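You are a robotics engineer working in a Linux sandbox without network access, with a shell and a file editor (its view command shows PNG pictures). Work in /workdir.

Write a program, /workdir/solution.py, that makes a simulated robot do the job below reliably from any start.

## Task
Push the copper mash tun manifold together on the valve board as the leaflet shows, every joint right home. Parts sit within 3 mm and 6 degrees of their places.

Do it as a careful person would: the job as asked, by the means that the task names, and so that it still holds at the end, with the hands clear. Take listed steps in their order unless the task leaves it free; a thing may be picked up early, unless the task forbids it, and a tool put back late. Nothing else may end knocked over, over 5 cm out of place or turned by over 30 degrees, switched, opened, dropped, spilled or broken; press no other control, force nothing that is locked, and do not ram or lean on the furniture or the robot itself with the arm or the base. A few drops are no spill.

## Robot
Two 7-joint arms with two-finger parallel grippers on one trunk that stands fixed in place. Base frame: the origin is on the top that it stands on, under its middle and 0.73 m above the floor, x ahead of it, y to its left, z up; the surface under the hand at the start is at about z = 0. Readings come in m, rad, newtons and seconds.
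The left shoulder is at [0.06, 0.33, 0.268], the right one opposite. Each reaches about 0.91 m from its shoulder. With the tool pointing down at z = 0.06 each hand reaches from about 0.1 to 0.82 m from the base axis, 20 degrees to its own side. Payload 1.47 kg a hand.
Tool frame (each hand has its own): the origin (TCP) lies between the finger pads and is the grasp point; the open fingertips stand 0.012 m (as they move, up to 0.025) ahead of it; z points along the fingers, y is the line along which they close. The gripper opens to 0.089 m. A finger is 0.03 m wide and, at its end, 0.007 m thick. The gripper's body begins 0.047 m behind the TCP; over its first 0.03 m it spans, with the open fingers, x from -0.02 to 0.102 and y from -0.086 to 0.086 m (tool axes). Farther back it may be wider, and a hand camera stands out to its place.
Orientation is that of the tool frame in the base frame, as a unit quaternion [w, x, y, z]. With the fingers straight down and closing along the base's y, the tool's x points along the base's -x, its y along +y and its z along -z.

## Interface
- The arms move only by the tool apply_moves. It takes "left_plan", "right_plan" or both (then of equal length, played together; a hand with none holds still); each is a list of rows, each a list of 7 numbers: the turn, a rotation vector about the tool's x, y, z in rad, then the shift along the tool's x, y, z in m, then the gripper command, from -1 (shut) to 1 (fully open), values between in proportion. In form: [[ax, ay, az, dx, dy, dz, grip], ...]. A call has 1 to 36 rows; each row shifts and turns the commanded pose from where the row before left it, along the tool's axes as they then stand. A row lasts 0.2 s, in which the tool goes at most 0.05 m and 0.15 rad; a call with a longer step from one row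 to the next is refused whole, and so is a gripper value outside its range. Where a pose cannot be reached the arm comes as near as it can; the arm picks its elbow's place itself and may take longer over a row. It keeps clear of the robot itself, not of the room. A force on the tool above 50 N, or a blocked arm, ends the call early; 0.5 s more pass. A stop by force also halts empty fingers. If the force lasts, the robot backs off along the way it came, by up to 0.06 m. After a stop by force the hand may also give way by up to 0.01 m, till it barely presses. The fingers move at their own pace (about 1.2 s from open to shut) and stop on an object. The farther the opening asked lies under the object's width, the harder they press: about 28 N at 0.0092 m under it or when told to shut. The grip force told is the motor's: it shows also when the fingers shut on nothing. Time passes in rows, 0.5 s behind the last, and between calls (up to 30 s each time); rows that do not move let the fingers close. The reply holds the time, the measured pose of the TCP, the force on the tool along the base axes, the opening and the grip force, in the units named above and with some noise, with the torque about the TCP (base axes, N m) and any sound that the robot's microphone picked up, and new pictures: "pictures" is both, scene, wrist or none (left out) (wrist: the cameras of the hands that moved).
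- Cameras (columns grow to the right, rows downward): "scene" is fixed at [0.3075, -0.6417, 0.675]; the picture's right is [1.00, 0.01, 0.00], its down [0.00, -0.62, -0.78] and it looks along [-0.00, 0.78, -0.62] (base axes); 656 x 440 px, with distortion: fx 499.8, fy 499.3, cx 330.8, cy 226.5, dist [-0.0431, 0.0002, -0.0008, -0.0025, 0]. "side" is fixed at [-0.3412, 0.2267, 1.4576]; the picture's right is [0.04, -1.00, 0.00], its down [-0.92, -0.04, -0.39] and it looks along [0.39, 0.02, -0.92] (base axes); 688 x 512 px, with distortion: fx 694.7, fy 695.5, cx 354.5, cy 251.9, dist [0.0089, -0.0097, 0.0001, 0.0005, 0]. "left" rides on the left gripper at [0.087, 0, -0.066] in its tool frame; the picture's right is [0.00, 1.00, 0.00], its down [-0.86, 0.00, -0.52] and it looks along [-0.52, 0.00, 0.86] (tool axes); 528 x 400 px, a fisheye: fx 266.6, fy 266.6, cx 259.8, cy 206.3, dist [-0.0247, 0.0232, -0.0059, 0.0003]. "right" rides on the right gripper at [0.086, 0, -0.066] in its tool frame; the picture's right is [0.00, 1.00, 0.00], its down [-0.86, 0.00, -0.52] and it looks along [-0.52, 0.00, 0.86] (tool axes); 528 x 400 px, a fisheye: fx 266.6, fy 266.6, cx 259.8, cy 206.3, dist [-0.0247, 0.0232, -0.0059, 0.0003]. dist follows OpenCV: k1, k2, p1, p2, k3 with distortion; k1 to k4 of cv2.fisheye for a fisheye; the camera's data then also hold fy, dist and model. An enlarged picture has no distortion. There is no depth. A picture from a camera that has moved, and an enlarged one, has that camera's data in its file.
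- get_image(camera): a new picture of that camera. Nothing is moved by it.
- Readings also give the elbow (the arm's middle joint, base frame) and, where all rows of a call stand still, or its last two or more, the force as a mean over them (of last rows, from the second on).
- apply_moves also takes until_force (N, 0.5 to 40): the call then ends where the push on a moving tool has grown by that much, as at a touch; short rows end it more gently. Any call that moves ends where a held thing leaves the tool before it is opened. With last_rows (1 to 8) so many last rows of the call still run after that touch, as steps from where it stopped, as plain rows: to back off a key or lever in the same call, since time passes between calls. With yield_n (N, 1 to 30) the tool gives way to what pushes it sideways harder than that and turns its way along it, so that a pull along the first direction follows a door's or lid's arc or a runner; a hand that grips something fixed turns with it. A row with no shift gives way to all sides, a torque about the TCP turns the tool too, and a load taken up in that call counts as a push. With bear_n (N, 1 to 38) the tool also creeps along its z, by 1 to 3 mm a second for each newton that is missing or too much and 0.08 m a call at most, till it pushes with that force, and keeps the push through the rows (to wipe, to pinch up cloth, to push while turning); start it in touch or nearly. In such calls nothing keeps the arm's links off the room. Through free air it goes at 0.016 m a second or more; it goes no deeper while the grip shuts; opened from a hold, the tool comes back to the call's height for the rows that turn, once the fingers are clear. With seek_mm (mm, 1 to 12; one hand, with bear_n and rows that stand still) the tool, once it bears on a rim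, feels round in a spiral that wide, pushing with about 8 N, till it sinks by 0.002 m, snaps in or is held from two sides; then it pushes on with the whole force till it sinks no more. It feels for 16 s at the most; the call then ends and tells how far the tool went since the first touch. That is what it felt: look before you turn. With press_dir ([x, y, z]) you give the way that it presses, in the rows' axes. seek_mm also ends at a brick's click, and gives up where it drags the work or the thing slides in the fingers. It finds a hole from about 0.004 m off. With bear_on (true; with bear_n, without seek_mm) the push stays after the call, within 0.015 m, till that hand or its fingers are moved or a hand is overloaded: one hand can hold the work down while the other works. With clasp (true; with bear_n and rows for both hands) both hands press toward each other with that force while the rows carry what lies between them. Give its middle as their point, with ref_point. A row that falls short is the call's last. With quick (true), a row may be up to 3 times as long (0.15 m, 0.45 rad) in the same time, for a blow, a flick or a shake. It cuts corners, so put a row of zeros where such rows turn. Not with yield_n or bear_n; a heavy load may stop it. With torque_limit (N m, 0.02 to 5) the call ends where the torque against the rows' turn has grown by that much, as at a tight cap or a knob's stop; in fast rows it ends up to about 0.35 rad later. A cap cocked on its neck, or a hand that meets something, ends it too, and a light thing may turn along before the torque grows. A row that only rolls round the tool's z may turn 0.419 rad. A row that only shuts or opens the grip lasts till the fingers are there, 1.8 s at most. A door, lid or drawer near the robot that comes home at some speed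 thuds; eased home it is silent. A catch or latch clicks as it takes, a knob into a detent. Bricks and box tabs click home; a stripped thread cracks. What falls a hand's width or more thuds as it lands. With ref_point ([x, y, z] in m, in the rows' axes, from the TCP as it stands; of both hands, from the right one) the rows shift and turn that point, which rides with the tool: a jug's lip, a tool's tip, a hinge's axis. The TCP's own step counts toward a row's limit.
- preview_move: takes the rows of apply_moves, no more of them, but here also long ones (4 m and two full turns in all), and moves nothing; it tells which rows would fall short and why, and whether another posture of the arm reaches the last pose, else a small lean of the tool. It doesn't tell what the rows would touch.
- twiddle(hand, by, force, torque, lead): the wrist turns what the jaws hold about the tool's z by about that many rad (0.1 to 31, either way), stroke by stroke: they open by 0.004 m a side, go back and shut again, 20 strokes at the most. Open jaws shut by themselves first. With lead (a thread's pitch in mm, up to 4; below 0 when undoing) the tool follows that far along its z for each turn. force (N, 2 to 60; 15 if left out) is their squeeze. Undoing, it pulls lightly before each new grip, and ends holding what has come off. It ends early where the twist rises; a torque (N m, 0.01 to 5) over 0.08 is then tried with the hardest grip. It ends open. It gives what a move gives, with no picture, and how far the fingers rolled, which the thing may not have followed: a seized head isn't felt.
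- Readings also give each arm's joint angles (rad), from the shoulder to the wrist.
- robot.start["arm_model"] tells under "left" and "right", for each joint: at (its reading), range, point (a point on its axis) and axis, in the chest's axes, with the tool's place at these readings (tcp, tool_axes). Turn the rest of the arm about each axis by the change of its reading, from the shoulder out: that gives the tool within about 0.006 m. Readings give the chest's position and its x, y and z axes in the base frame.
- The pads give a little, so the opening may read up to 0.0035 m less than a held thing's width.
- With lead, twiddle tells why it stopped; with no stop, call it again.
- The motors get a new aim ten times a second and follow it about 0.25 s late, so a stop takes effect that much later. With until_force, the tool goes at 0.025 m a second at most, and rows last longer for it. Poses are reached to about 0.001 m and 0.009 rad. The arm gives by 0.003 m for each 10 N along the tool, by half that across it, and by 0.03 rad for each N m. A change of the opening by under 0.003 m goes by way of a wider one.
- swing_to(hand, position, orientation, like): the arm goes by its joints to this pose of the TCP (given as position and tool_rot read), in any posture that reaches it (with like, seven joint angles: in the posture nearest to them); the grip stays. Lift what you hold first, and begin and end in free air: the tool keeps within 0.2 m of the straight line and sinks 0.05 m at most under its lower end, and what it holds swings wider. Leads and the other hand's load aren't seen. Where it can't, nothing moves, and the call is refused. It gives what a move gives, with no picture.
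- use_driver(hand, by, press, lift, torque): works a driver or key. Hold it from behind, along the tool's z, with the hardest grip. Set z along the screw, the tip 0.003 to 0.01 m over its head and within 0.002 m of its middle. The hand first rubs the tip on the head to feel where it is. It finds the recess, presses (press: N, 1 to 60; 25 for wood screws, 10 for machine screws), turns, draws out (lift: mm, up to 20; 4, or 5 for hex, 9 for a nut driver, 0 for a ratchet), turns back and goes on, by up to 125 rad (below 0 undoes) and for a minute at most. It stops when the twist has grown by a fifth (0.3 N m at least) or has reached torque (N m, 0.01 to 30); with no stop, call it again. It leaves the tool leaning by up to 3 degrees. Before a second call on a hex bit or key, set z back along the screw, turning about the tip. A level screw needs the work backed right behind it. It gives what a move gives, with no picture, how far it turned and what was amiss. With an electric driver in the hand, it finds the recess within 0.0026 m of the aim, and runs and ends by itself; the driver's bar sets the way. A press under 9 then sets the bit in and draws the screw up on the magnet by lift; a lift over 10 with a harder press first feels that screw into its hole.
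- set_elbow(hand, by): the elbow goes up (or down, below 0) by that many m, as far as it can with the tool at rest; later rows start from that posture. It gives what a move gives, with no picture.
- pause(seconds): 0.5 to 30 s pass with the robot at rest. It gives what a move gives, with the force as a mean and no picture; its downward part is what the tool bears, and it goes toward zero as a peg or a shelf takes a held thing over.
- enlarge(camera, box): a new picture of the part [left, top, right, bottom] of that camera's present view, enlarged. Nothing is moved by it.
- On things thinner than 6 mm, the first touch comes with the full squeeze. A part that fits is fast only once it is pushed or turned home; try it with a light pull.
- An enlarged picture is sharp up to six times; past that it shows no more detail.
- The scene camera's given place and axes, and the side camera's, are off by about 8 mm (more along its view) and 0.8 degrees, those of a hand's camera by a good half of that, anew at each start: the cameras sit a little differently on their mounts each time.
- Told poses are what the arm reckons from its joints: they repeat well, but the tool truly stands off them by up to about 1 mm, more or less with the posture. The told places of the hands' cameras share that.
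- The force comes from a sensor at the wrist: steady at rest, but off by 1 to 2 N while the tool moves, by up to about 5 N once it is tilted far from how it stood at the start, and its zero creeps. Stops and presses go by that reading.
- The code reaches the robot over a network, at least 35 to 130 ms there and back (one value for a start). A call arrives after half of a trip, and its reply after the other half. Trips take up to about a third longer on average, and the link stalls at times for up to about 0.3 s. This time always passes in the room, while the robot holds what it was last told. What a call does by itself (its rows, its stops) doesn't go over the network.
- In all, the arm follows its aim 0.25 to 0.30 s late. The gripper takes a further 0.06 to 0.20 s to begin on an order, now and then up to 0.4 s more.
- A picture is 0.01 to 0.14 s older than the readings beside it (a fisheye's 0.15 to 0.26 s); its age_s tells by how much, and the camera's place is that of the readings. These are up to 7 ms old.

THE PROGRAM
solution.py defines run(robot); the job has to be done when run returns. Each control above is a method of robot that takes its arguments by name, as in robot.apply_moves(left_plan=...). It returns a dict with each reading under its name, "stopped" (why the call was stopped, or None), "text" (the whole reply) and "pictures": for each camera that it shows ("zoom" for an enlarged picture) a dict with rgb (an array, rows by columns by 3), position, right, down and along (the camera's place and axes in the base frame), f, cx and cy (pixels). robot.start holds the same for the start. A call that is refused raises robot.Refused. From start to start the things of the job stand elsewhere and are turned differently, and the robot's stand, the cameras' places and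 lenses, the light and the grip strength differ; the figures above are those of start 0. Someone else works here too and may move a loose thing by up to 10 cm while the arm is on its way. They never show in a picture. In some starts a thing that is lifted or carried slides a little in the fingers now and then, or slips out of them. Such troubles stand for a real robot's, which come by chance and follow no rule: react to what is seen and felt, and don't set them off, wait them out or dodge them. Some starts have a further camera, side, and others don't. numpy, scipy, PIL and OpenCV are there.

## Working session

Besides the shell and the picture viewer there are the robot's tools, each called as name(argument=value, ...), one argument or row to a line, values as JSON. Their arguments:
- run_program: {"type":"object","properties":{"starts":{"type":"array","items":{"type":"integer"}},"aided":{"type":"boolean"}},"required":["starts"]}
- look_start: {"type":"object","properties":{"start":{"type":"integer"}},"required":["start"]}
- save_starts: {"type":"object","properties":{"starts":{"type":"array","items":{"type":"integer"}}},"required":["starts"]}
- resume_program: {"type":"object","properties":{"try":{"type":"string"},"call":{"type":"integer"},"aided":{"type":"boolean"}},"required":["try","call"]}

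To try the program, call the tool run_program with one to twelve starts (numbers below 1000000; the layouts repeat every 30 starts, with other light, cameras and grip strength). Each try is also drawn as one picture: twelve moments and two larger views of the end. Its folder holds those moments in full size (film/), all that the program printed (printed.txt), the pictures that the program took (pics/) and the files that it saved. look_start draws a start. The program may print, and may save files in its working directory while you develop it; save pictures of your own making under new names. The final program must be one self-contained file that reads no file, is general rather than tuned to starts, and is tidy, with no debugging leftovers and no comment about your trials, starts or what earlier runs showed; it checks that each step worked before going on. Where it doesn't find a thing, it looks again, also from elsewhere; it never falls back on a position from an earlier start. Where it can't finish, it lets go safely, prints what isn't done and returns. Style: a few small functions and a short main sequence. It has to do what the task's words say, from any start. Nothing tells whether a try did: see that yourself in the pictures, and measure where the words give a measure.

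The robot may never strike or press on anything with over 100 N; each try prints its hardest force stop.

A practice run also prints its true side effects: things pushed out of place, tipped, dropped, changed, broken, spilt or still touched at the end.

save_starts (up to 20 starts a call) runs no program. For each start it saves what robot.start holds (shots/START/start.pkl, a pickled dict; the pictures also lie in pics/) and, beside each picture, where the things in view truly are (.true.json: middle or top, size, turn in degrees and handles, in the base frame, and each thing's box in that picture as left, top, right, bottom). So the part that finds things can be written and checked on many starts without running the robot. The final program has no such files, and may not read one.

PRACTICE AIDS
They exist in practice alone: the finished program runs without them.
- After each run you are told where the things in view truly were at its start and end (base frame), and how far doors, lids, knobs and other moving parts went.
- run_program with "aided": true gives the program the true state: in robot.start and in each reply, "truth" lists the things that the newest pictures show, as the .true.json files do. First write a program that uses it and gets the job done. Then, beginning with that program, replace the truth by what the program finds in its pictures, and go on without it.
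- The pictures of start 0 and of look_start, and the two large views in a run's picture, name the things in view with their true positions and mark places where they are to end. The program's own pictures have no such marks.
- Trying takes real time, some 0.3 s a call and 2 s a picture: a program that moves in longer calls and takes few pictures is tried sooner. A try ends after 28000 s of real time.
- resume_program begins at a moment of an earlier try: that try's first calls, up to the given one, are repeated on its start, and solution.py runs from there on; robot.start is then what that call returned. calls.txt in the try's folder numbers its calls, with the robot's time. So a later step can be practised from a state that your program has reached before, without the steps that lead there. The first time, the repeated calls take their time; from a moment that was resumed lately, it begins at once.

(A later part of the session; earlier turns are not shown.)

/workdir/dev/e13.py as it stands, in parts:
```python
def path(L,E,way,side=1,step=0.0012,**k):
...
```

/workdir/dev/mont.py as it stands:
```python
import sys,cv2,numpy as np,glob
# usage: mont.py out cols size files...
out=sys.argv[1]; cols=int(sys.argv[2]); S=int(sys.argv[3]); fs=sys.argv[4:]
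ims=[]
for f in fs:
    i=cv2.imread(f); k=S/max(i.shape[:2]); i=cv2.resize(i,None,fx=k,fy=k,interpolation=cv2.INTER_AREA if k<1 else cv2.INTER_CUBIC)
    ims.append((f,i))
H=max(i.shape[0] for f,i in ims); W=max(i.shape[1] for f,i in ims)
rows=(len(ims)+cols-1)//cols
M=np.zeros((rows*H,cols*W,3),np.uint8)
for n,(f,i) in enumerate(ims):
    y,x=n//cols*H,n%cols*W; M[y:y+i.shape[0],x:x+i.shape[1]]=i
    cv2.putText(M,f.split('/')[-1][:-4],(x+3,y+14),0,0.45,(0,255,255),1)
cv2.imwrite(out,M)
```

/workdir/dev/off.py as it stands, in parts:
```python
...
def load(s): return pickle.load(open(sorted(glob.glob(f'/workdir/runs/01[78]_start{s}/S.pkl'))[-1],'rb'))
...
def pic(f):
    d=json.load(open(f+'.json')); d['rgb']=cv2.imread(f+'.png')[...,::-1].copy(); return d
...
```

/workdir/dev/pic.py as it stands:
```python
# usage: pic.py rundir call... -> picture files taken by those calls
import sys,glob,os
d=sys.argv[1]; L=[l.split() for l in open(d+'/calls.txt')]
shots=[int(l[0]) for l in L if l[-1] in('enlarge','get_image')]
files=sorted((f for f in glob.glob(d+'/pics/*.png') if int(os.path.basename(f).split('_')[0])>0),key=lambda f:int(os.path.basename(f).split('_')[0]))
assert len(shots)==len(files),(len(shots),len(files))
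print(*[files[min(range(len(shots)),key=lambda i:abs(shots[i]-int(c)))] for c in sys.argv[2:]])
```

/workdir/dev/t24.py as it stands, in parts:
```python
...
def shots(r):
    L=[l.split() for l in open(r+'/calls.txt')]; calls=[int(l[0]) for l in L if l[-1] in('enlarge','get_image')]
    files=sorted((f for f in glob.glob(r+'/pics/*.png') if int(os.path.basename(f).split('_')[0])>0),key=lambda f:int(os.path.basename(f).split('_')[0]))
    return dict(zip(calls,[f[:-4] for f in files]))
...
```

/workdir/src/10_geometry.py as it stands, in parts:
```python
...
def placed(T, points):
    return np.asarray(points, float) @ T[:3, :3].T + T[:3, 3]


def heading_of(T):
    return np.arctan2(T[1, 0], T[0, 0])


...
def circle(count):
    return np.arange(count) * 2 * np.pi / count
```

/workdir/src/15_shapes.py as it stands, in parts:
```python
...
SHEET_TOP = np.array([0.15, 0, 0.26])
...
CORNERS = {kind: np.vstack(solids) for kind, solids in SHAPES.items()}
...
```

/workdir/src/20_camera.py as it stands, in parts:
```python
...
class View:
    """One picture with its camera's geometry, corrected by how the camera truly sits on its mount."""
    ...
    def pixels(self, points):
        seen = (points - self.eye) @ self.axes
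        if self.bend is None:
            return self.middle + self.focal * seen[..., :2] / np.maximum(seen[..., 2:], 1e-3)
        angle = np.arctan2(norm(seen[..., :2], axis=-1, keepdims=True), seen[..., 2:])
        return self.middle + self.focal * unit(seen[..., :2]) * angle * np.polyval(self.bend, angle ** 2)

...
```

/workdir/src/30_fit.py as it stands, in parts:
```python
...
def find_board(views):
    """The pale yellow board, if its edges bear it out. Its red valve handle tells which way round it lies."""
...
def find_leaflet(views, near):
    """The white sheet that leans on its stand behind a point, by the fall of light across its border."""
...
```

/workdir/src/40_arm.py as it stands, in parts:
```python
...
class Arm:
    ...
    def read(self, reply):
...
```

View /tmp/m.png

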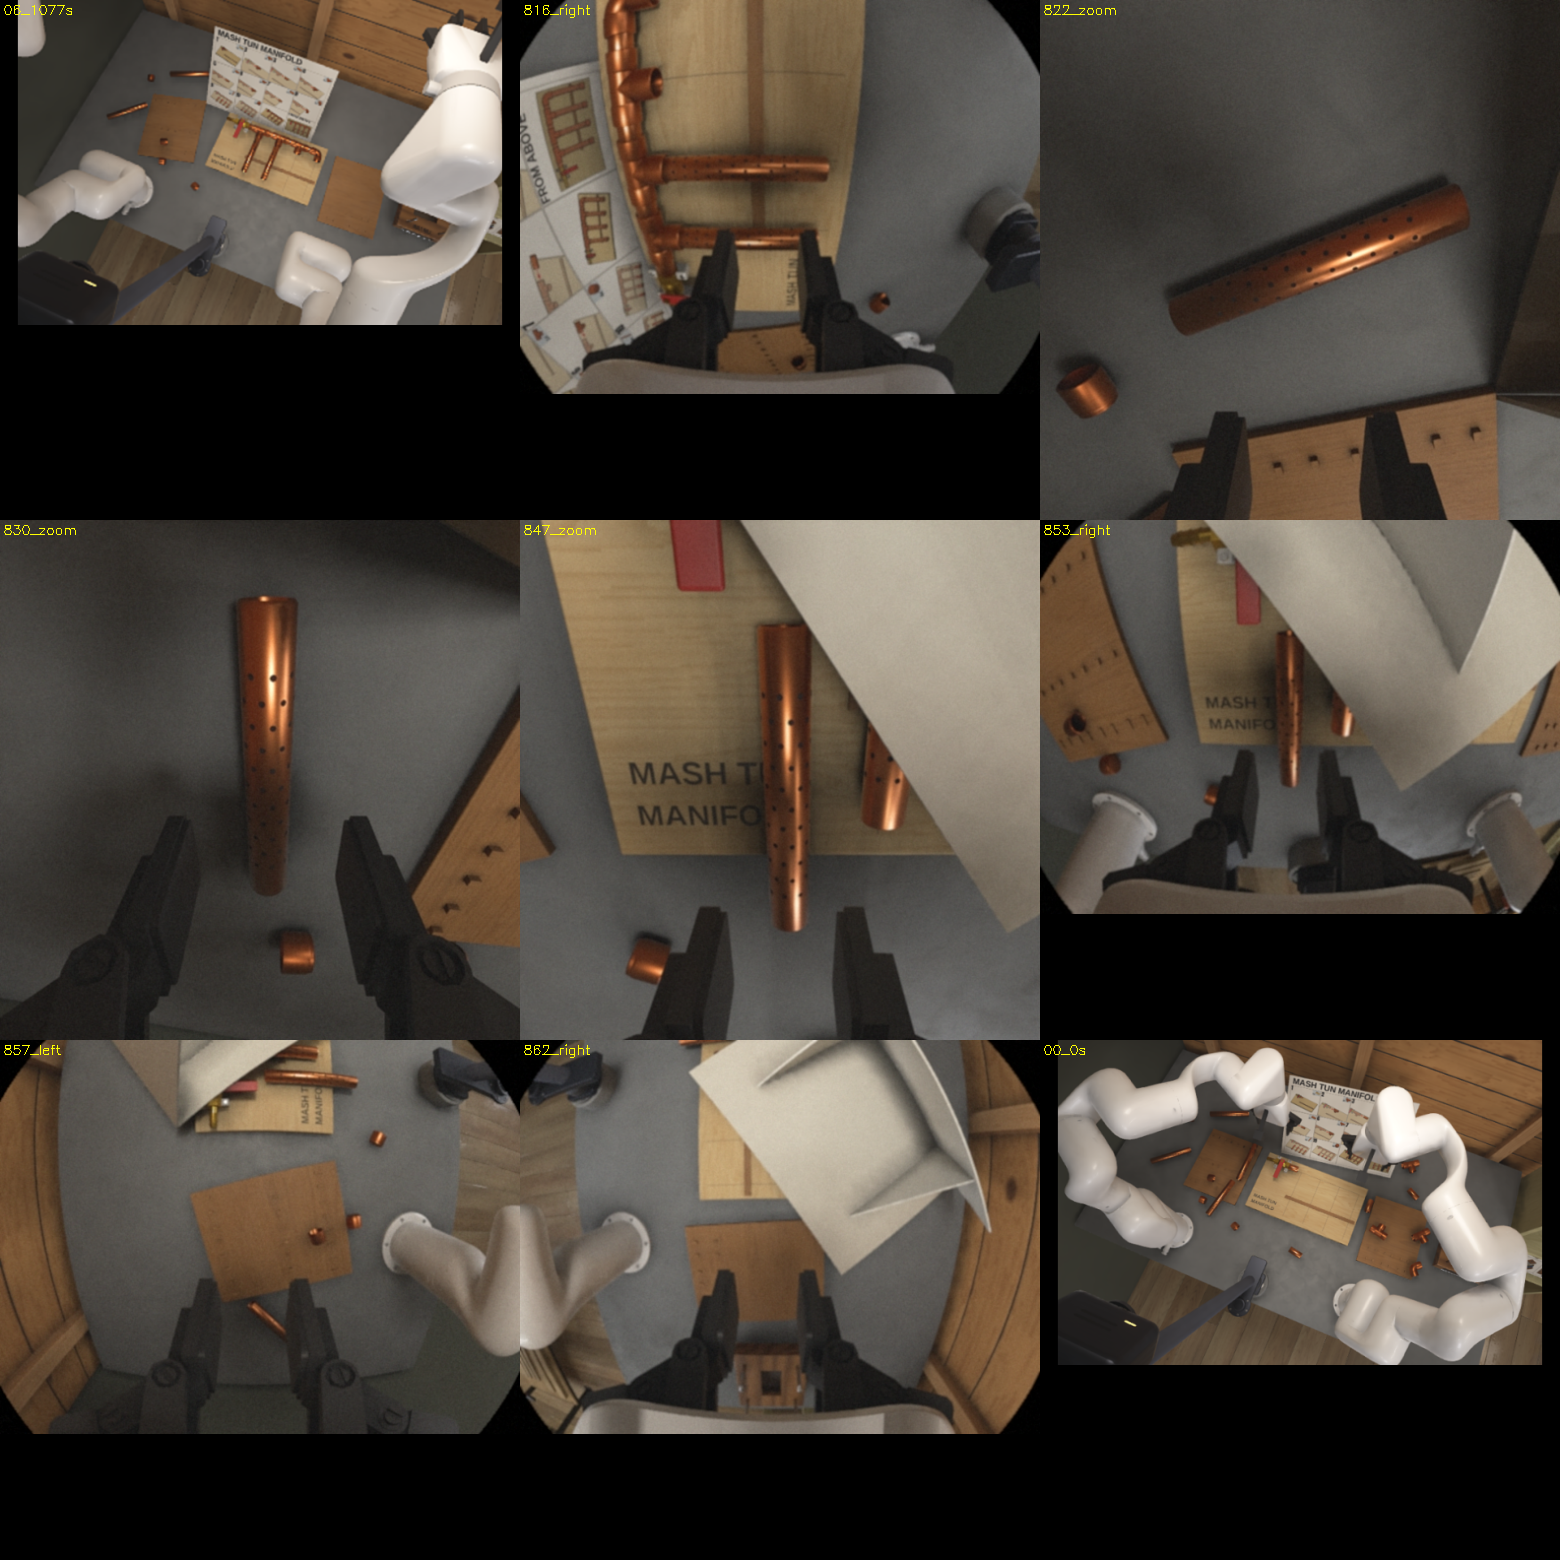

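```bash
cd /workdir && cat dev/t24.py | head -30; P=runs/038_start20/pics; ls $P | sort -n | head -12; python3 dev/mont.py /tmp/m.png 3 520 runs/038_start20/film/0[0-6]*.png $(python3 dev/pic.py runs/038_start20 4 7)
```

```text
exec(open('/workdir/dev/off.py').read())
import re
def shots(r):
    L=[l.split() for l in open(r+'/calls.txt')]; calls=[int(l[0]) for l in L if l[-1] in('enlarge','get_image')]
    files=sorted((f for f in glob.glob(r+'/pics/*.png') if int(os.path.basename(f).split('_')[0])>0),key=lambda f:int(os.path.basename(f).split('_')[0]))
    return dict(zip(calls,[f[:-4] for f in files]))
def first_ck(r): return pickle.load(open(sorted(glob.glob(r+'/ck/*.pkl'),key=lambda f:int(f.split('/')[-1][:-4]))[0],'rb'))
def ratio(cap,v):
    facing=unit(v.eye-cap.place)@cap.T[:3,0]
    end=placed(cap.T,grid([np.sign(facing)*0.0108],(-0.004,0,0.004),(-0.004,0,0.004)))
    body=v.brightness[v.cover(cap.solids())>0]
    return facing,np.median(v.sample(v.brightness,end[None]))/np.percentile(body,85)
if __name__=='__main__':
  for r in sys.argv[1:]:
    S=shots(r); ck=first_ck(r); seen=set(); out=[]
    for l in open(r+'/log.txt'):
        m=re.match(r'\[(\d+) .*recognise2 .*s stop end \[(.*?)\] yaw (\S+) tilt (\S+) q .* err \[(.*?)\] dyaw (\S+)',l)
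        if not m or abs(float(m[6]))>5: continue
        c=int(m[1]); p=np.array(m[2].split(),float)-np.array(m[5].split(),float)/1e3
        if tuple(p.round(2))+(m[3][:-1],) in seen: continue
        seen.add(tuple(p.round(2))+(m[3][:-1],))
        ks=sorted(S); i=int(np.argmin(abs(np.array(ks)-c))); s=''
        for k in ks[i-1:i+3]:
            if 'zoom' not in S[k]: continue
            v=View(pic(S[k]),ck['arms']['left']['mount']); cap=Thing('stop end',flat(*p,np.radians(float(m[3]))))
            if not confirmed(cap,v,[]): continue
            f,q=ratio(cap,v); a=refine(Thing(cap.kind,cap.T),[v],PLANAR)[0]; b=refine(Thing(cap.kind,cap.T@flat(yaw=np.pi)),[v],PLANAR)[0]
            s+=f' | f {f:5.2f} ratio {q:.2f} fit {a[0]/a[1]:.2f} rev {b[0]/b[1]:.2f}'
        print(c,s)
000_left.json
000_left.png
000_right.json
000_right.png
000_scene.json
000_scene.png
000_side.json
000_side.png
005_left.json
005_left.png
010_right.json
010_right.png
```

View /tmp/m.png

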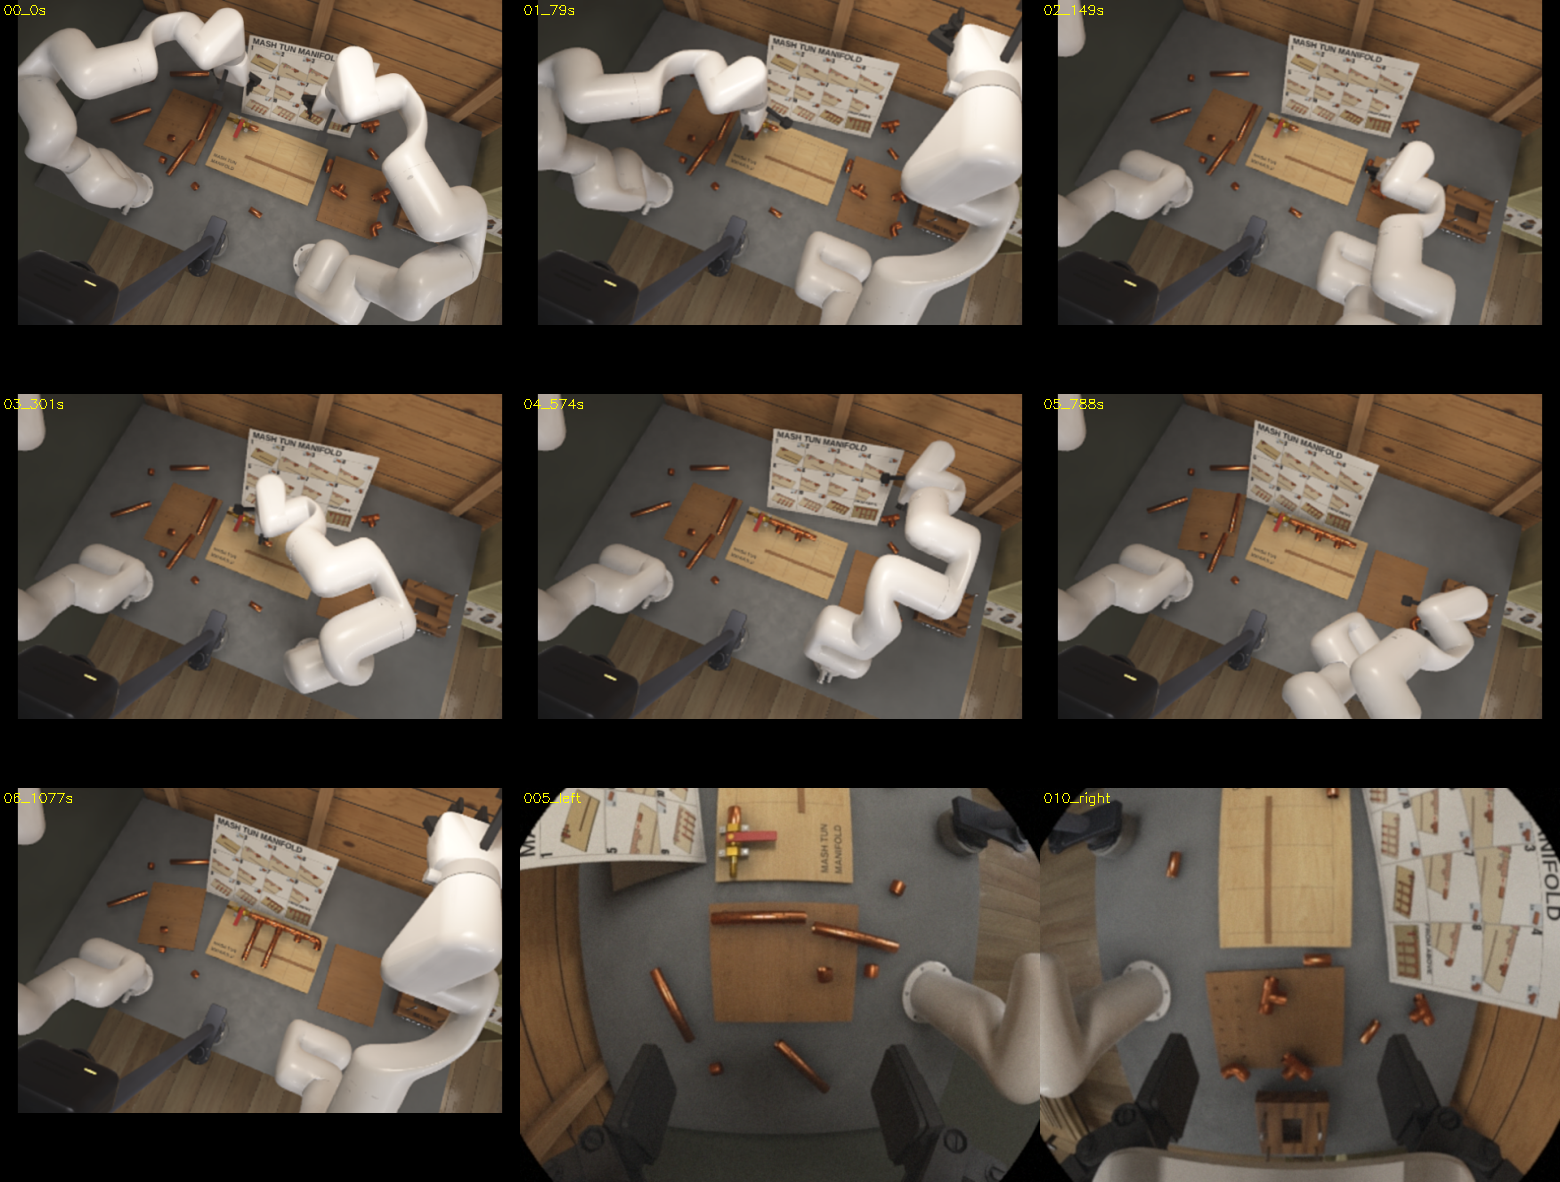

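```bash
cd /workdir && cat > dev/t47.py <<'E'
exec(open('/workdir/dev/t24.py').read().split("if __name__")[0])
r=sys.argv[1]; a,b=map(float,sys.argv[2:4]); S=shots(r)
for l in open(r+'/calls.txt'):
    c,t,_,n=l.split(); c=int(c); t=float(t)
    if a<=t<=b:
        if c in S:
            j=json.load(open(S[c]+'.json')); print(f'\n{c} {t} {os.path.basename(S[c])}',np.round(j['position'],3),np.round(j['along'],2),end=' | ')
        elif n!='pause': print(f'{c}:{n[:2]}',end=' ')
E
python3 dev/t47.py runs/038_start20 530 800
```

```text
379:sw 
381 534.4 423_right [ 0.37  -0.038  0.221] [-0.   -0.52 -0.86] | 382:pr 383:ap 
385 536.8 427_zoom [ 0.37  -0.037  0.162] [ 0.   -0.52 -0.86] | 386:ap 387:ap 388:ap 389:ap 390:ap 391:ap 392:pr 393:ap 394:ap 395:ap 396:ap 
398 551.5 441_zoom [ 0.426 -0.069  0.127] [-0.01 -0.51 -0.86] | 399:ap 400:ap 401:ap 402:ap 403:ap 404:ap 405:ap 406:sw 
408 568.2 451_right [ 0.426 -0.     0.221] [-0.   -0.52 -0.86] | 
409 568.4 452_zoom [ 0.426 -0.     0.221] [-0.   -0.52 -0.86] | 410:sw 
412 571.2 455_right [ 0.426 -0.034  0.221] [-0.01 -0.52 -0.86] | 
413 571.3 456_zoom [ 0.426 -0.034  0.221] [-0.01 -0.52 -0.86] | 414:sw 
416 575.1 460_zoom [ 0.618 -0.277  0.222] [ 0.   -0.52 -0.86] | 417:ap 
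419 578.2 463_zoom [ 0.678 -0.281  0.221] [ 0.   -0.52 -0.86] | 420:sw 421:sw 422:pr 423:ap 
425 599.6 469_zoom [ 0.655 -0.445  0.144] [-0.28  0.44 -0.85] | 426:ap 427:ap 428:ap 429:ap 430:ap 431:ap 432:pr 433:ap 434:ap 435:ap 436:ap 437:ap 438:ap 439:sw 
441 621.3 486_zoom [ 0.366 -0.236  0.222] [-0.    0.52 -0.86] | 442:ap 
444 623.5 489_zoom [ 0.305 -0.236  0.221] [-0.    0.52 -0.86] | 445:sw 
447 631.4 492_right [ 0.356 -0.063  0.222] [ 0.01 -0.52 -0.85] | 448:pr 449:ap 
451 634.3 496_zoom [ 0.355 -0.064  0.162] [ 0.   -0.52 -0.86] | 452:ap 453:ap 454:ap 455:ap 456:ap 457:ap 458:pr 459:ap 460:ap 461:ap 462:ap 
464 648.1 510_zoom [ 0.416 -0.095  0.124] [ 0.01 -0.51 -0.86] | 465:ap 466:ap 467:ap 468:ap 469:ap 470:ap 471:ap 472:ap 473:sw 
475 667.4 521_right [ 0.425 -0.001  0.221] [ 0.   -0.52 -0.86] | 
476 667.6 522_zoom [ 0.425 -0.001  0.221] [ 0.   -0.52 -0.86] | 477:sw 
479 671.2 525_right [ 0.427 -0.073  0.221] [ 0.   -0.52 -0.86] | 
480 671.4 526_zoom [ 0.427 -0.073  0.221] [ 0.   -0.52 -0.86] | 481:sw 
483 674.7 530_zoom [ 0.507 -0.321  0.221] [ 0.   -0.52 -0.86] | 484:ap 
486 677.8 533_zoom [ 0.566 -0.322  0.222] [-0.   -0.52 -0.86] | 487:sw 488:pr 489:ap 
491 691.4 538_zoom [ 0.466 -0.485  0.144] [ 0.25  0.45 -0.86] | 492:ap 493:sw 
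495 695.3 542_right [ 0.33  -0.41   0.401] [-0.    0.27 -0.96] | 
496 695.6 543_zoom [ 0.33  -0.41   0.401] [-0.    0.27 -0.96] | 
497 696.7 544_zoom [ 0.33  -0.41   0.401] [-0.    0.27 -0.96] | 498:sw 
500 700.3 547_zoom [ 0.517 -0.404  0.222] [-0.    0.52 -0.86] | 501:ap 
503 702.5 550_zoom [ 0.456 -0.405  0.221] [ 0.    0.52 -0.85] | 504:sw 505:pr 506:ap 
508 714.7 556_zoom [ 0.524 -0.231  0.145] [-0.04 -0.52 -0.86] | 509:ap 510:ap 511:ap 512:ap 513:ap 514:ap 515:pr 516:ap 517:ap 518:ap 519:ap 520:ap 521:ap 522:sw 
524 741.0 572_zoom [ 0.44  -0.229  0.222] [-0.45  0.26 -0.86] | 525:ap 
527 743.2 575_zoom [ 0.41  -0.281  0.221] [-0.45  0.26 -0.86] | 528:sw 
530 749.4 579_right [ 0.365 -0.112  0.221] [-0.   -0.52 -0.86] | 531:pr 532:ap 
534 751.8 583_zoom [ 0.365 -0.112  0.162] [-0.   -0.52 -0.86] | 535:ap 536:ap 537:ap 538:ap 539:ap 540:ap 541:pr 542:ap 543:ap 544:ap 545:ap 
547 765.7 596_zoom [ 0.427 -0.144  0.127] [-0.   -0.51 -0.86] | 548:ap 549:ap 550:ap 551:ap 552:ap 553:ap 554:ap 555:ap 556:sw 
558 782.8 607_right [ 0.426 -0.075  0.222] [ 0.   -0.52 -0.86] | 
559 783.0 608_zoom [ 0.426 -0.075  0.222] [ 0.   -0.52 -0.86] | 560:sw 
562 785.7 611_right [ 0.426 -0.109  0.222] [ 0.   -0.52 -0.86] | 
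563 785.9 612_zoom [ 0.426 -0.109  0.222] [ 0.   -0.52 -0.86] | 564:sw 
566 789.4 616_zoom [ 0.246 -0.394  0.222] [ 0.   -0.52 -0.86] | 567:ap 
569 791.7 619_zoom [ 0.306 -0.394  0.222] [-0.   -0.52 -0.86] | 570:sw 571:pr 572:ap 
```

```bash
cd /workdir && P=runs/038_start20/pics; python3 dev/mont.py /tmp/m.png 4 400 $P/455_right.png $P/460_zoom.png $P/463_zoom.png $P/469_zoom.png $P/486_zoom.png $P/492_right.png $P/525_right.png $P/530_zoom.png $P/538_zoom.png $P/542_right.png $P/556_zoom.png $P/579_right.png; cat > dev/t48.py <<'E'
exec(open('/workdir/dev/t24.py').read().split("if __name__")[0])
r=sys.argv[1]; S=shots(r); cs=sorted(S)[:2]
V=[View(pic(S[c]),np.zeros(6)) for c in cs]
b=find_board(V); c=placed(b.T,CORNERS['board'].mean(0)); L=find_leaflet(V,c); print(c,L.place,np.degrees(heading_of(L.T)))
E
python3 dev/t48.py runs/038_start20
```

```text
[ 0.3416 -0.0507  0.0164] [ 0.5676 -0.1197  0.    ] 11.000789666511807
```

View /tmp/m.png

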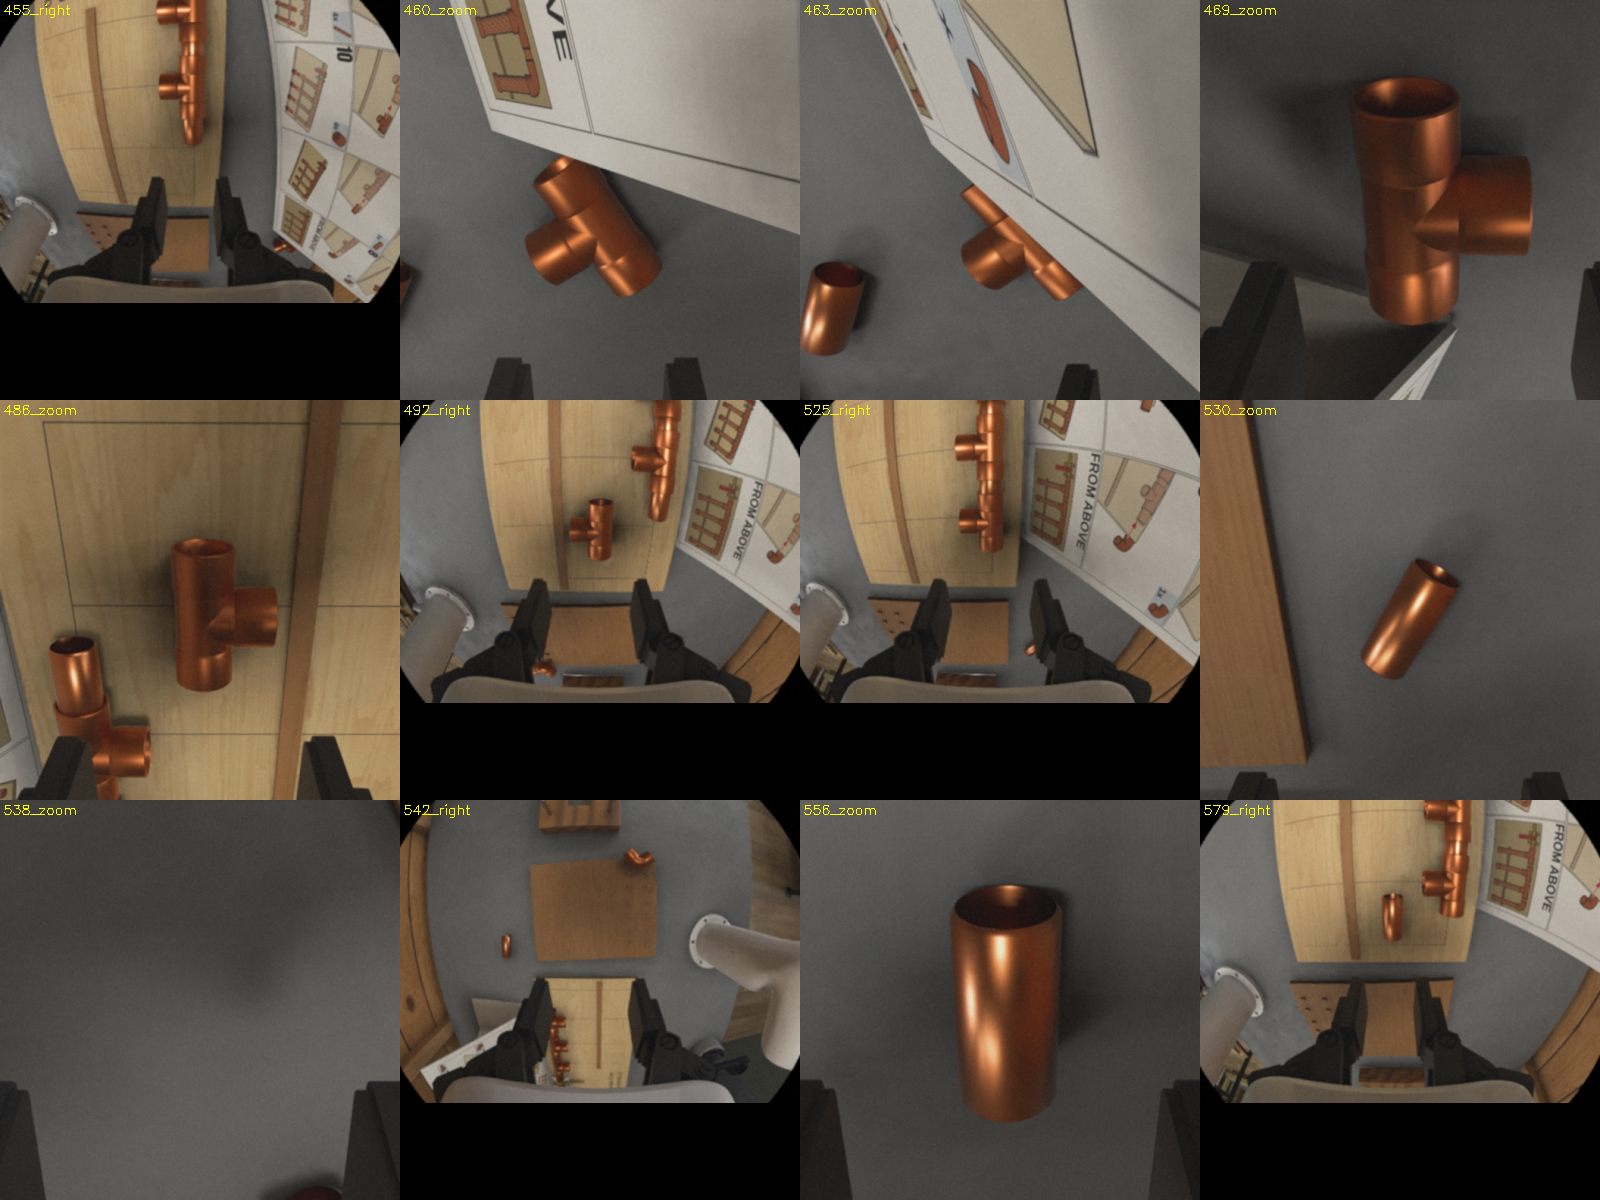

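```bash
cd /workdir && cat dev/truth.py; grep -l leaflet shots/*/*.true.json shots/*/pics/*.true.json 2>/dev/null | head -50; ls shots | tr '\n' ' '; grep -ln "find_leaflet" dev/*.py; python3 dev/t47.py runs/038_start20 300 440
```

```text
import json,glob,numpy as np
def truth(s):
    T={}
    for f in glob.glob(f'/workdir/shots/{s}/pics/*.true.json'):
        for t in json.load(open(f))['things']: T[(t['name'],tuple(t['centre']))]=t
    return list(T.values())
0 1 10 11 12 13 14 15 16 17 18 19 2 3 4 5 6 7 8 9 dev/e19.py
dev/t17.py
dev/t48.py
dev/t9.py
201:sw 
203 302.4 235_right [0.365 0.048 0.222] [ 0.03 -0.51 -0.86] | 204:pr 205:ap 
207 304.8 239_zoom [0.364 0.048 0.163] [ 0.03 -0.52 -0.85] | 208:ap 209:ap 210:ap 211:ap 212:ap 213:ap 214:pr 215:ap 216:ap 217:ap 218:ap 219:ap 220:ap 221:sw 
223 328.3 256_zoom [ 0.365 -0.125  0.221] [ 0.    0.52 -0.85] | 224:ap 
226 330.6 259_zoom [ 0.306 -0.125  0.223] [-0.    0.51 -0.86] | 227:sw 
229 334.8 262_right [ 0.364 -0.112  0.222] [-0.    0.51 -0.86] | 230:pr 231:ap 
233 337.2 267_zoom [ 0.364 -0.112  0.162] [-0.    0.52 -0.85] | 234:ap 235:ap 236:ap 237:ap 238:ap 239:ap 240:pr 241:ap 242:ap 243:ap 244:ap 
246 355.8 281_zoom [0.426 0.007 0.129] [ 0.   -0.51 -0.86] | 247:ap 248:ap 249:ap 250:ap 251:ap 252:ap 253:ap 254:sw 
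256 372.3 291_right [0.427 0.075 0.222] [-0.   -0.52 -0.86] | 
257 372.5 292_zoom [0.427 0.075 0.222] [ 0.   -0.52 -0.86] | 258:sw 
260 375.2 296_right [0.426 0.04  0.221] [ 0.   -0.52 -0.86] | 
261 375.3 297_zoom [0.426 0.04  0.221] [ 0.   -0.52 -0.86] | 262:sw 263:sw 264:sw 265:sw 
267 385.9 303_left [0.361 0.2   0.45 ] [ 0.    0.27 -0.96] | 268:sw 269:sw 
271 393.1 307_right [ 0.361 -0.2    0.45 ] [-0.   -0.27 -0.96] | 272:sw 
274 396.4 311_right [ 0.33  -0.047  0.4  ] [-0.   -0.27 -0.96] | 
275 396.7 312_zoom [ 0.33  -0.047  0.4  ] [-0.   -0.27 -0.96] | 276:sw 
278 400.2 315_right [0.425 0.075 0.221] [-0.   -0.52 -0.86] | 
279 400.4 316_zoom [0.425 0.075 0.221] [-0.   -0.52 -0.86] | 280:sw 
282 403.0 319_right [0.426 0.039 0.221] [-0.   -0.52 -0.86] | 
283 403.1 320_zoom [0.426 0.039 0.221] [-0.   -0.52 -0.86] | 284:sw 
286 407.5 323_zoom [ 0.368 -0.389  0.222] [-0.   -0.52 -0.86] | 287:ap 
289 410.5 326_zoom [ 0.427 -0.39   0.221] [-0.   -0.52 -0.86] | 290:sw 291:pr 292:ap 
294 420.2 332_zoom [ 0.299 -0.424  0.153] [ 0.37 -0.36 -0.86] | 295:ap 296:ap 297:ap 298:ap 299:ap 300:ap 301:pr 302:ap 303:ap 304:ap 305:ap 
```

```bash
cd /workdir && cat > dev/t48.py <<'E'
exec(open('/workdir/dev/t24.py').read().split("if __name__")[0])
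ims=[]
def border():
    t=np.linspace(0,1,40)[:,None]; c=[np.array(p) for p in((0,-.212,0),(0,.212,0),SHEET_TOP+(0,.212,0),SHEET_TOP+(0,-.212,0))]
    return np.vstack([a+(b-a)*t for a,b in zip(c,c[1:]+c[:1])])
for r in sys.argv[1:]:
    S=shots(r); cs=sorted(S)[:2]
    V=[View(pic(S[c]),np.zeros(6)) for c in cs]
    b=find_board(V); c=placed(b.T,CORNERS['board'].mean(0)); L=find_leaflet(V,c); print(r,c,L.place-c,np.degrees(heading_of(L.T)).round(1))
    for v in V:
        im=v.rgb[...,::-1].copy()
        for x,y in v.pixels(placed(L.T,border())): cv2.circle(im,(int(x),int(y)),1,(0,255,0),-1)
        cv2.putText(im,r[5:],(200,390),0,0.6,(0,255,255),1); ims.append(im)
while len(ims)%4: ims.append(np.zeros_like(ims[0]))
cv2.imwrite('/tmp/m.png',np.vstack([np.hstack(ims[i:i+4]) for i in range(0,len(ims),4)]))
E
python3 dev/t48.py runs/038_start2[0-7]
```

```text
runs/038_start20 [ 0.3416 -0.0507  0.0164] [ 0.226  -0.069  -0.0164] 11.0
runs/038_start21 [0.2708 0.0536 0.0165] [ 0.275  -0.005  -0.0165] -3.7
runs/038_start22 [ 0.3452 -0.1581  0.0165] [ 0.173  -0.069  -0.0165] 7.3
runs/038_start23 [0.3436 0.249  0.0164] [ 0.152  -0.08   -0.0164] 2.5
runs/038_start24 [0.3408 0.2486 0.0164] [ 0.2     0.032  -0.0164] 2.5
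runs/038_start25 [0.3445 0.0526 0.0164] [ 0.2     0.075  -0.0164] 2.5
runs/038_start26 [0.2973 0.0959 0.0165] [ 0.195   0.059  -0.0165] -3.7
runs/038_start27 [ 0.3392 -0.1556  0.0164] [ 0.19    0.021  -0.0164] 2.3
```

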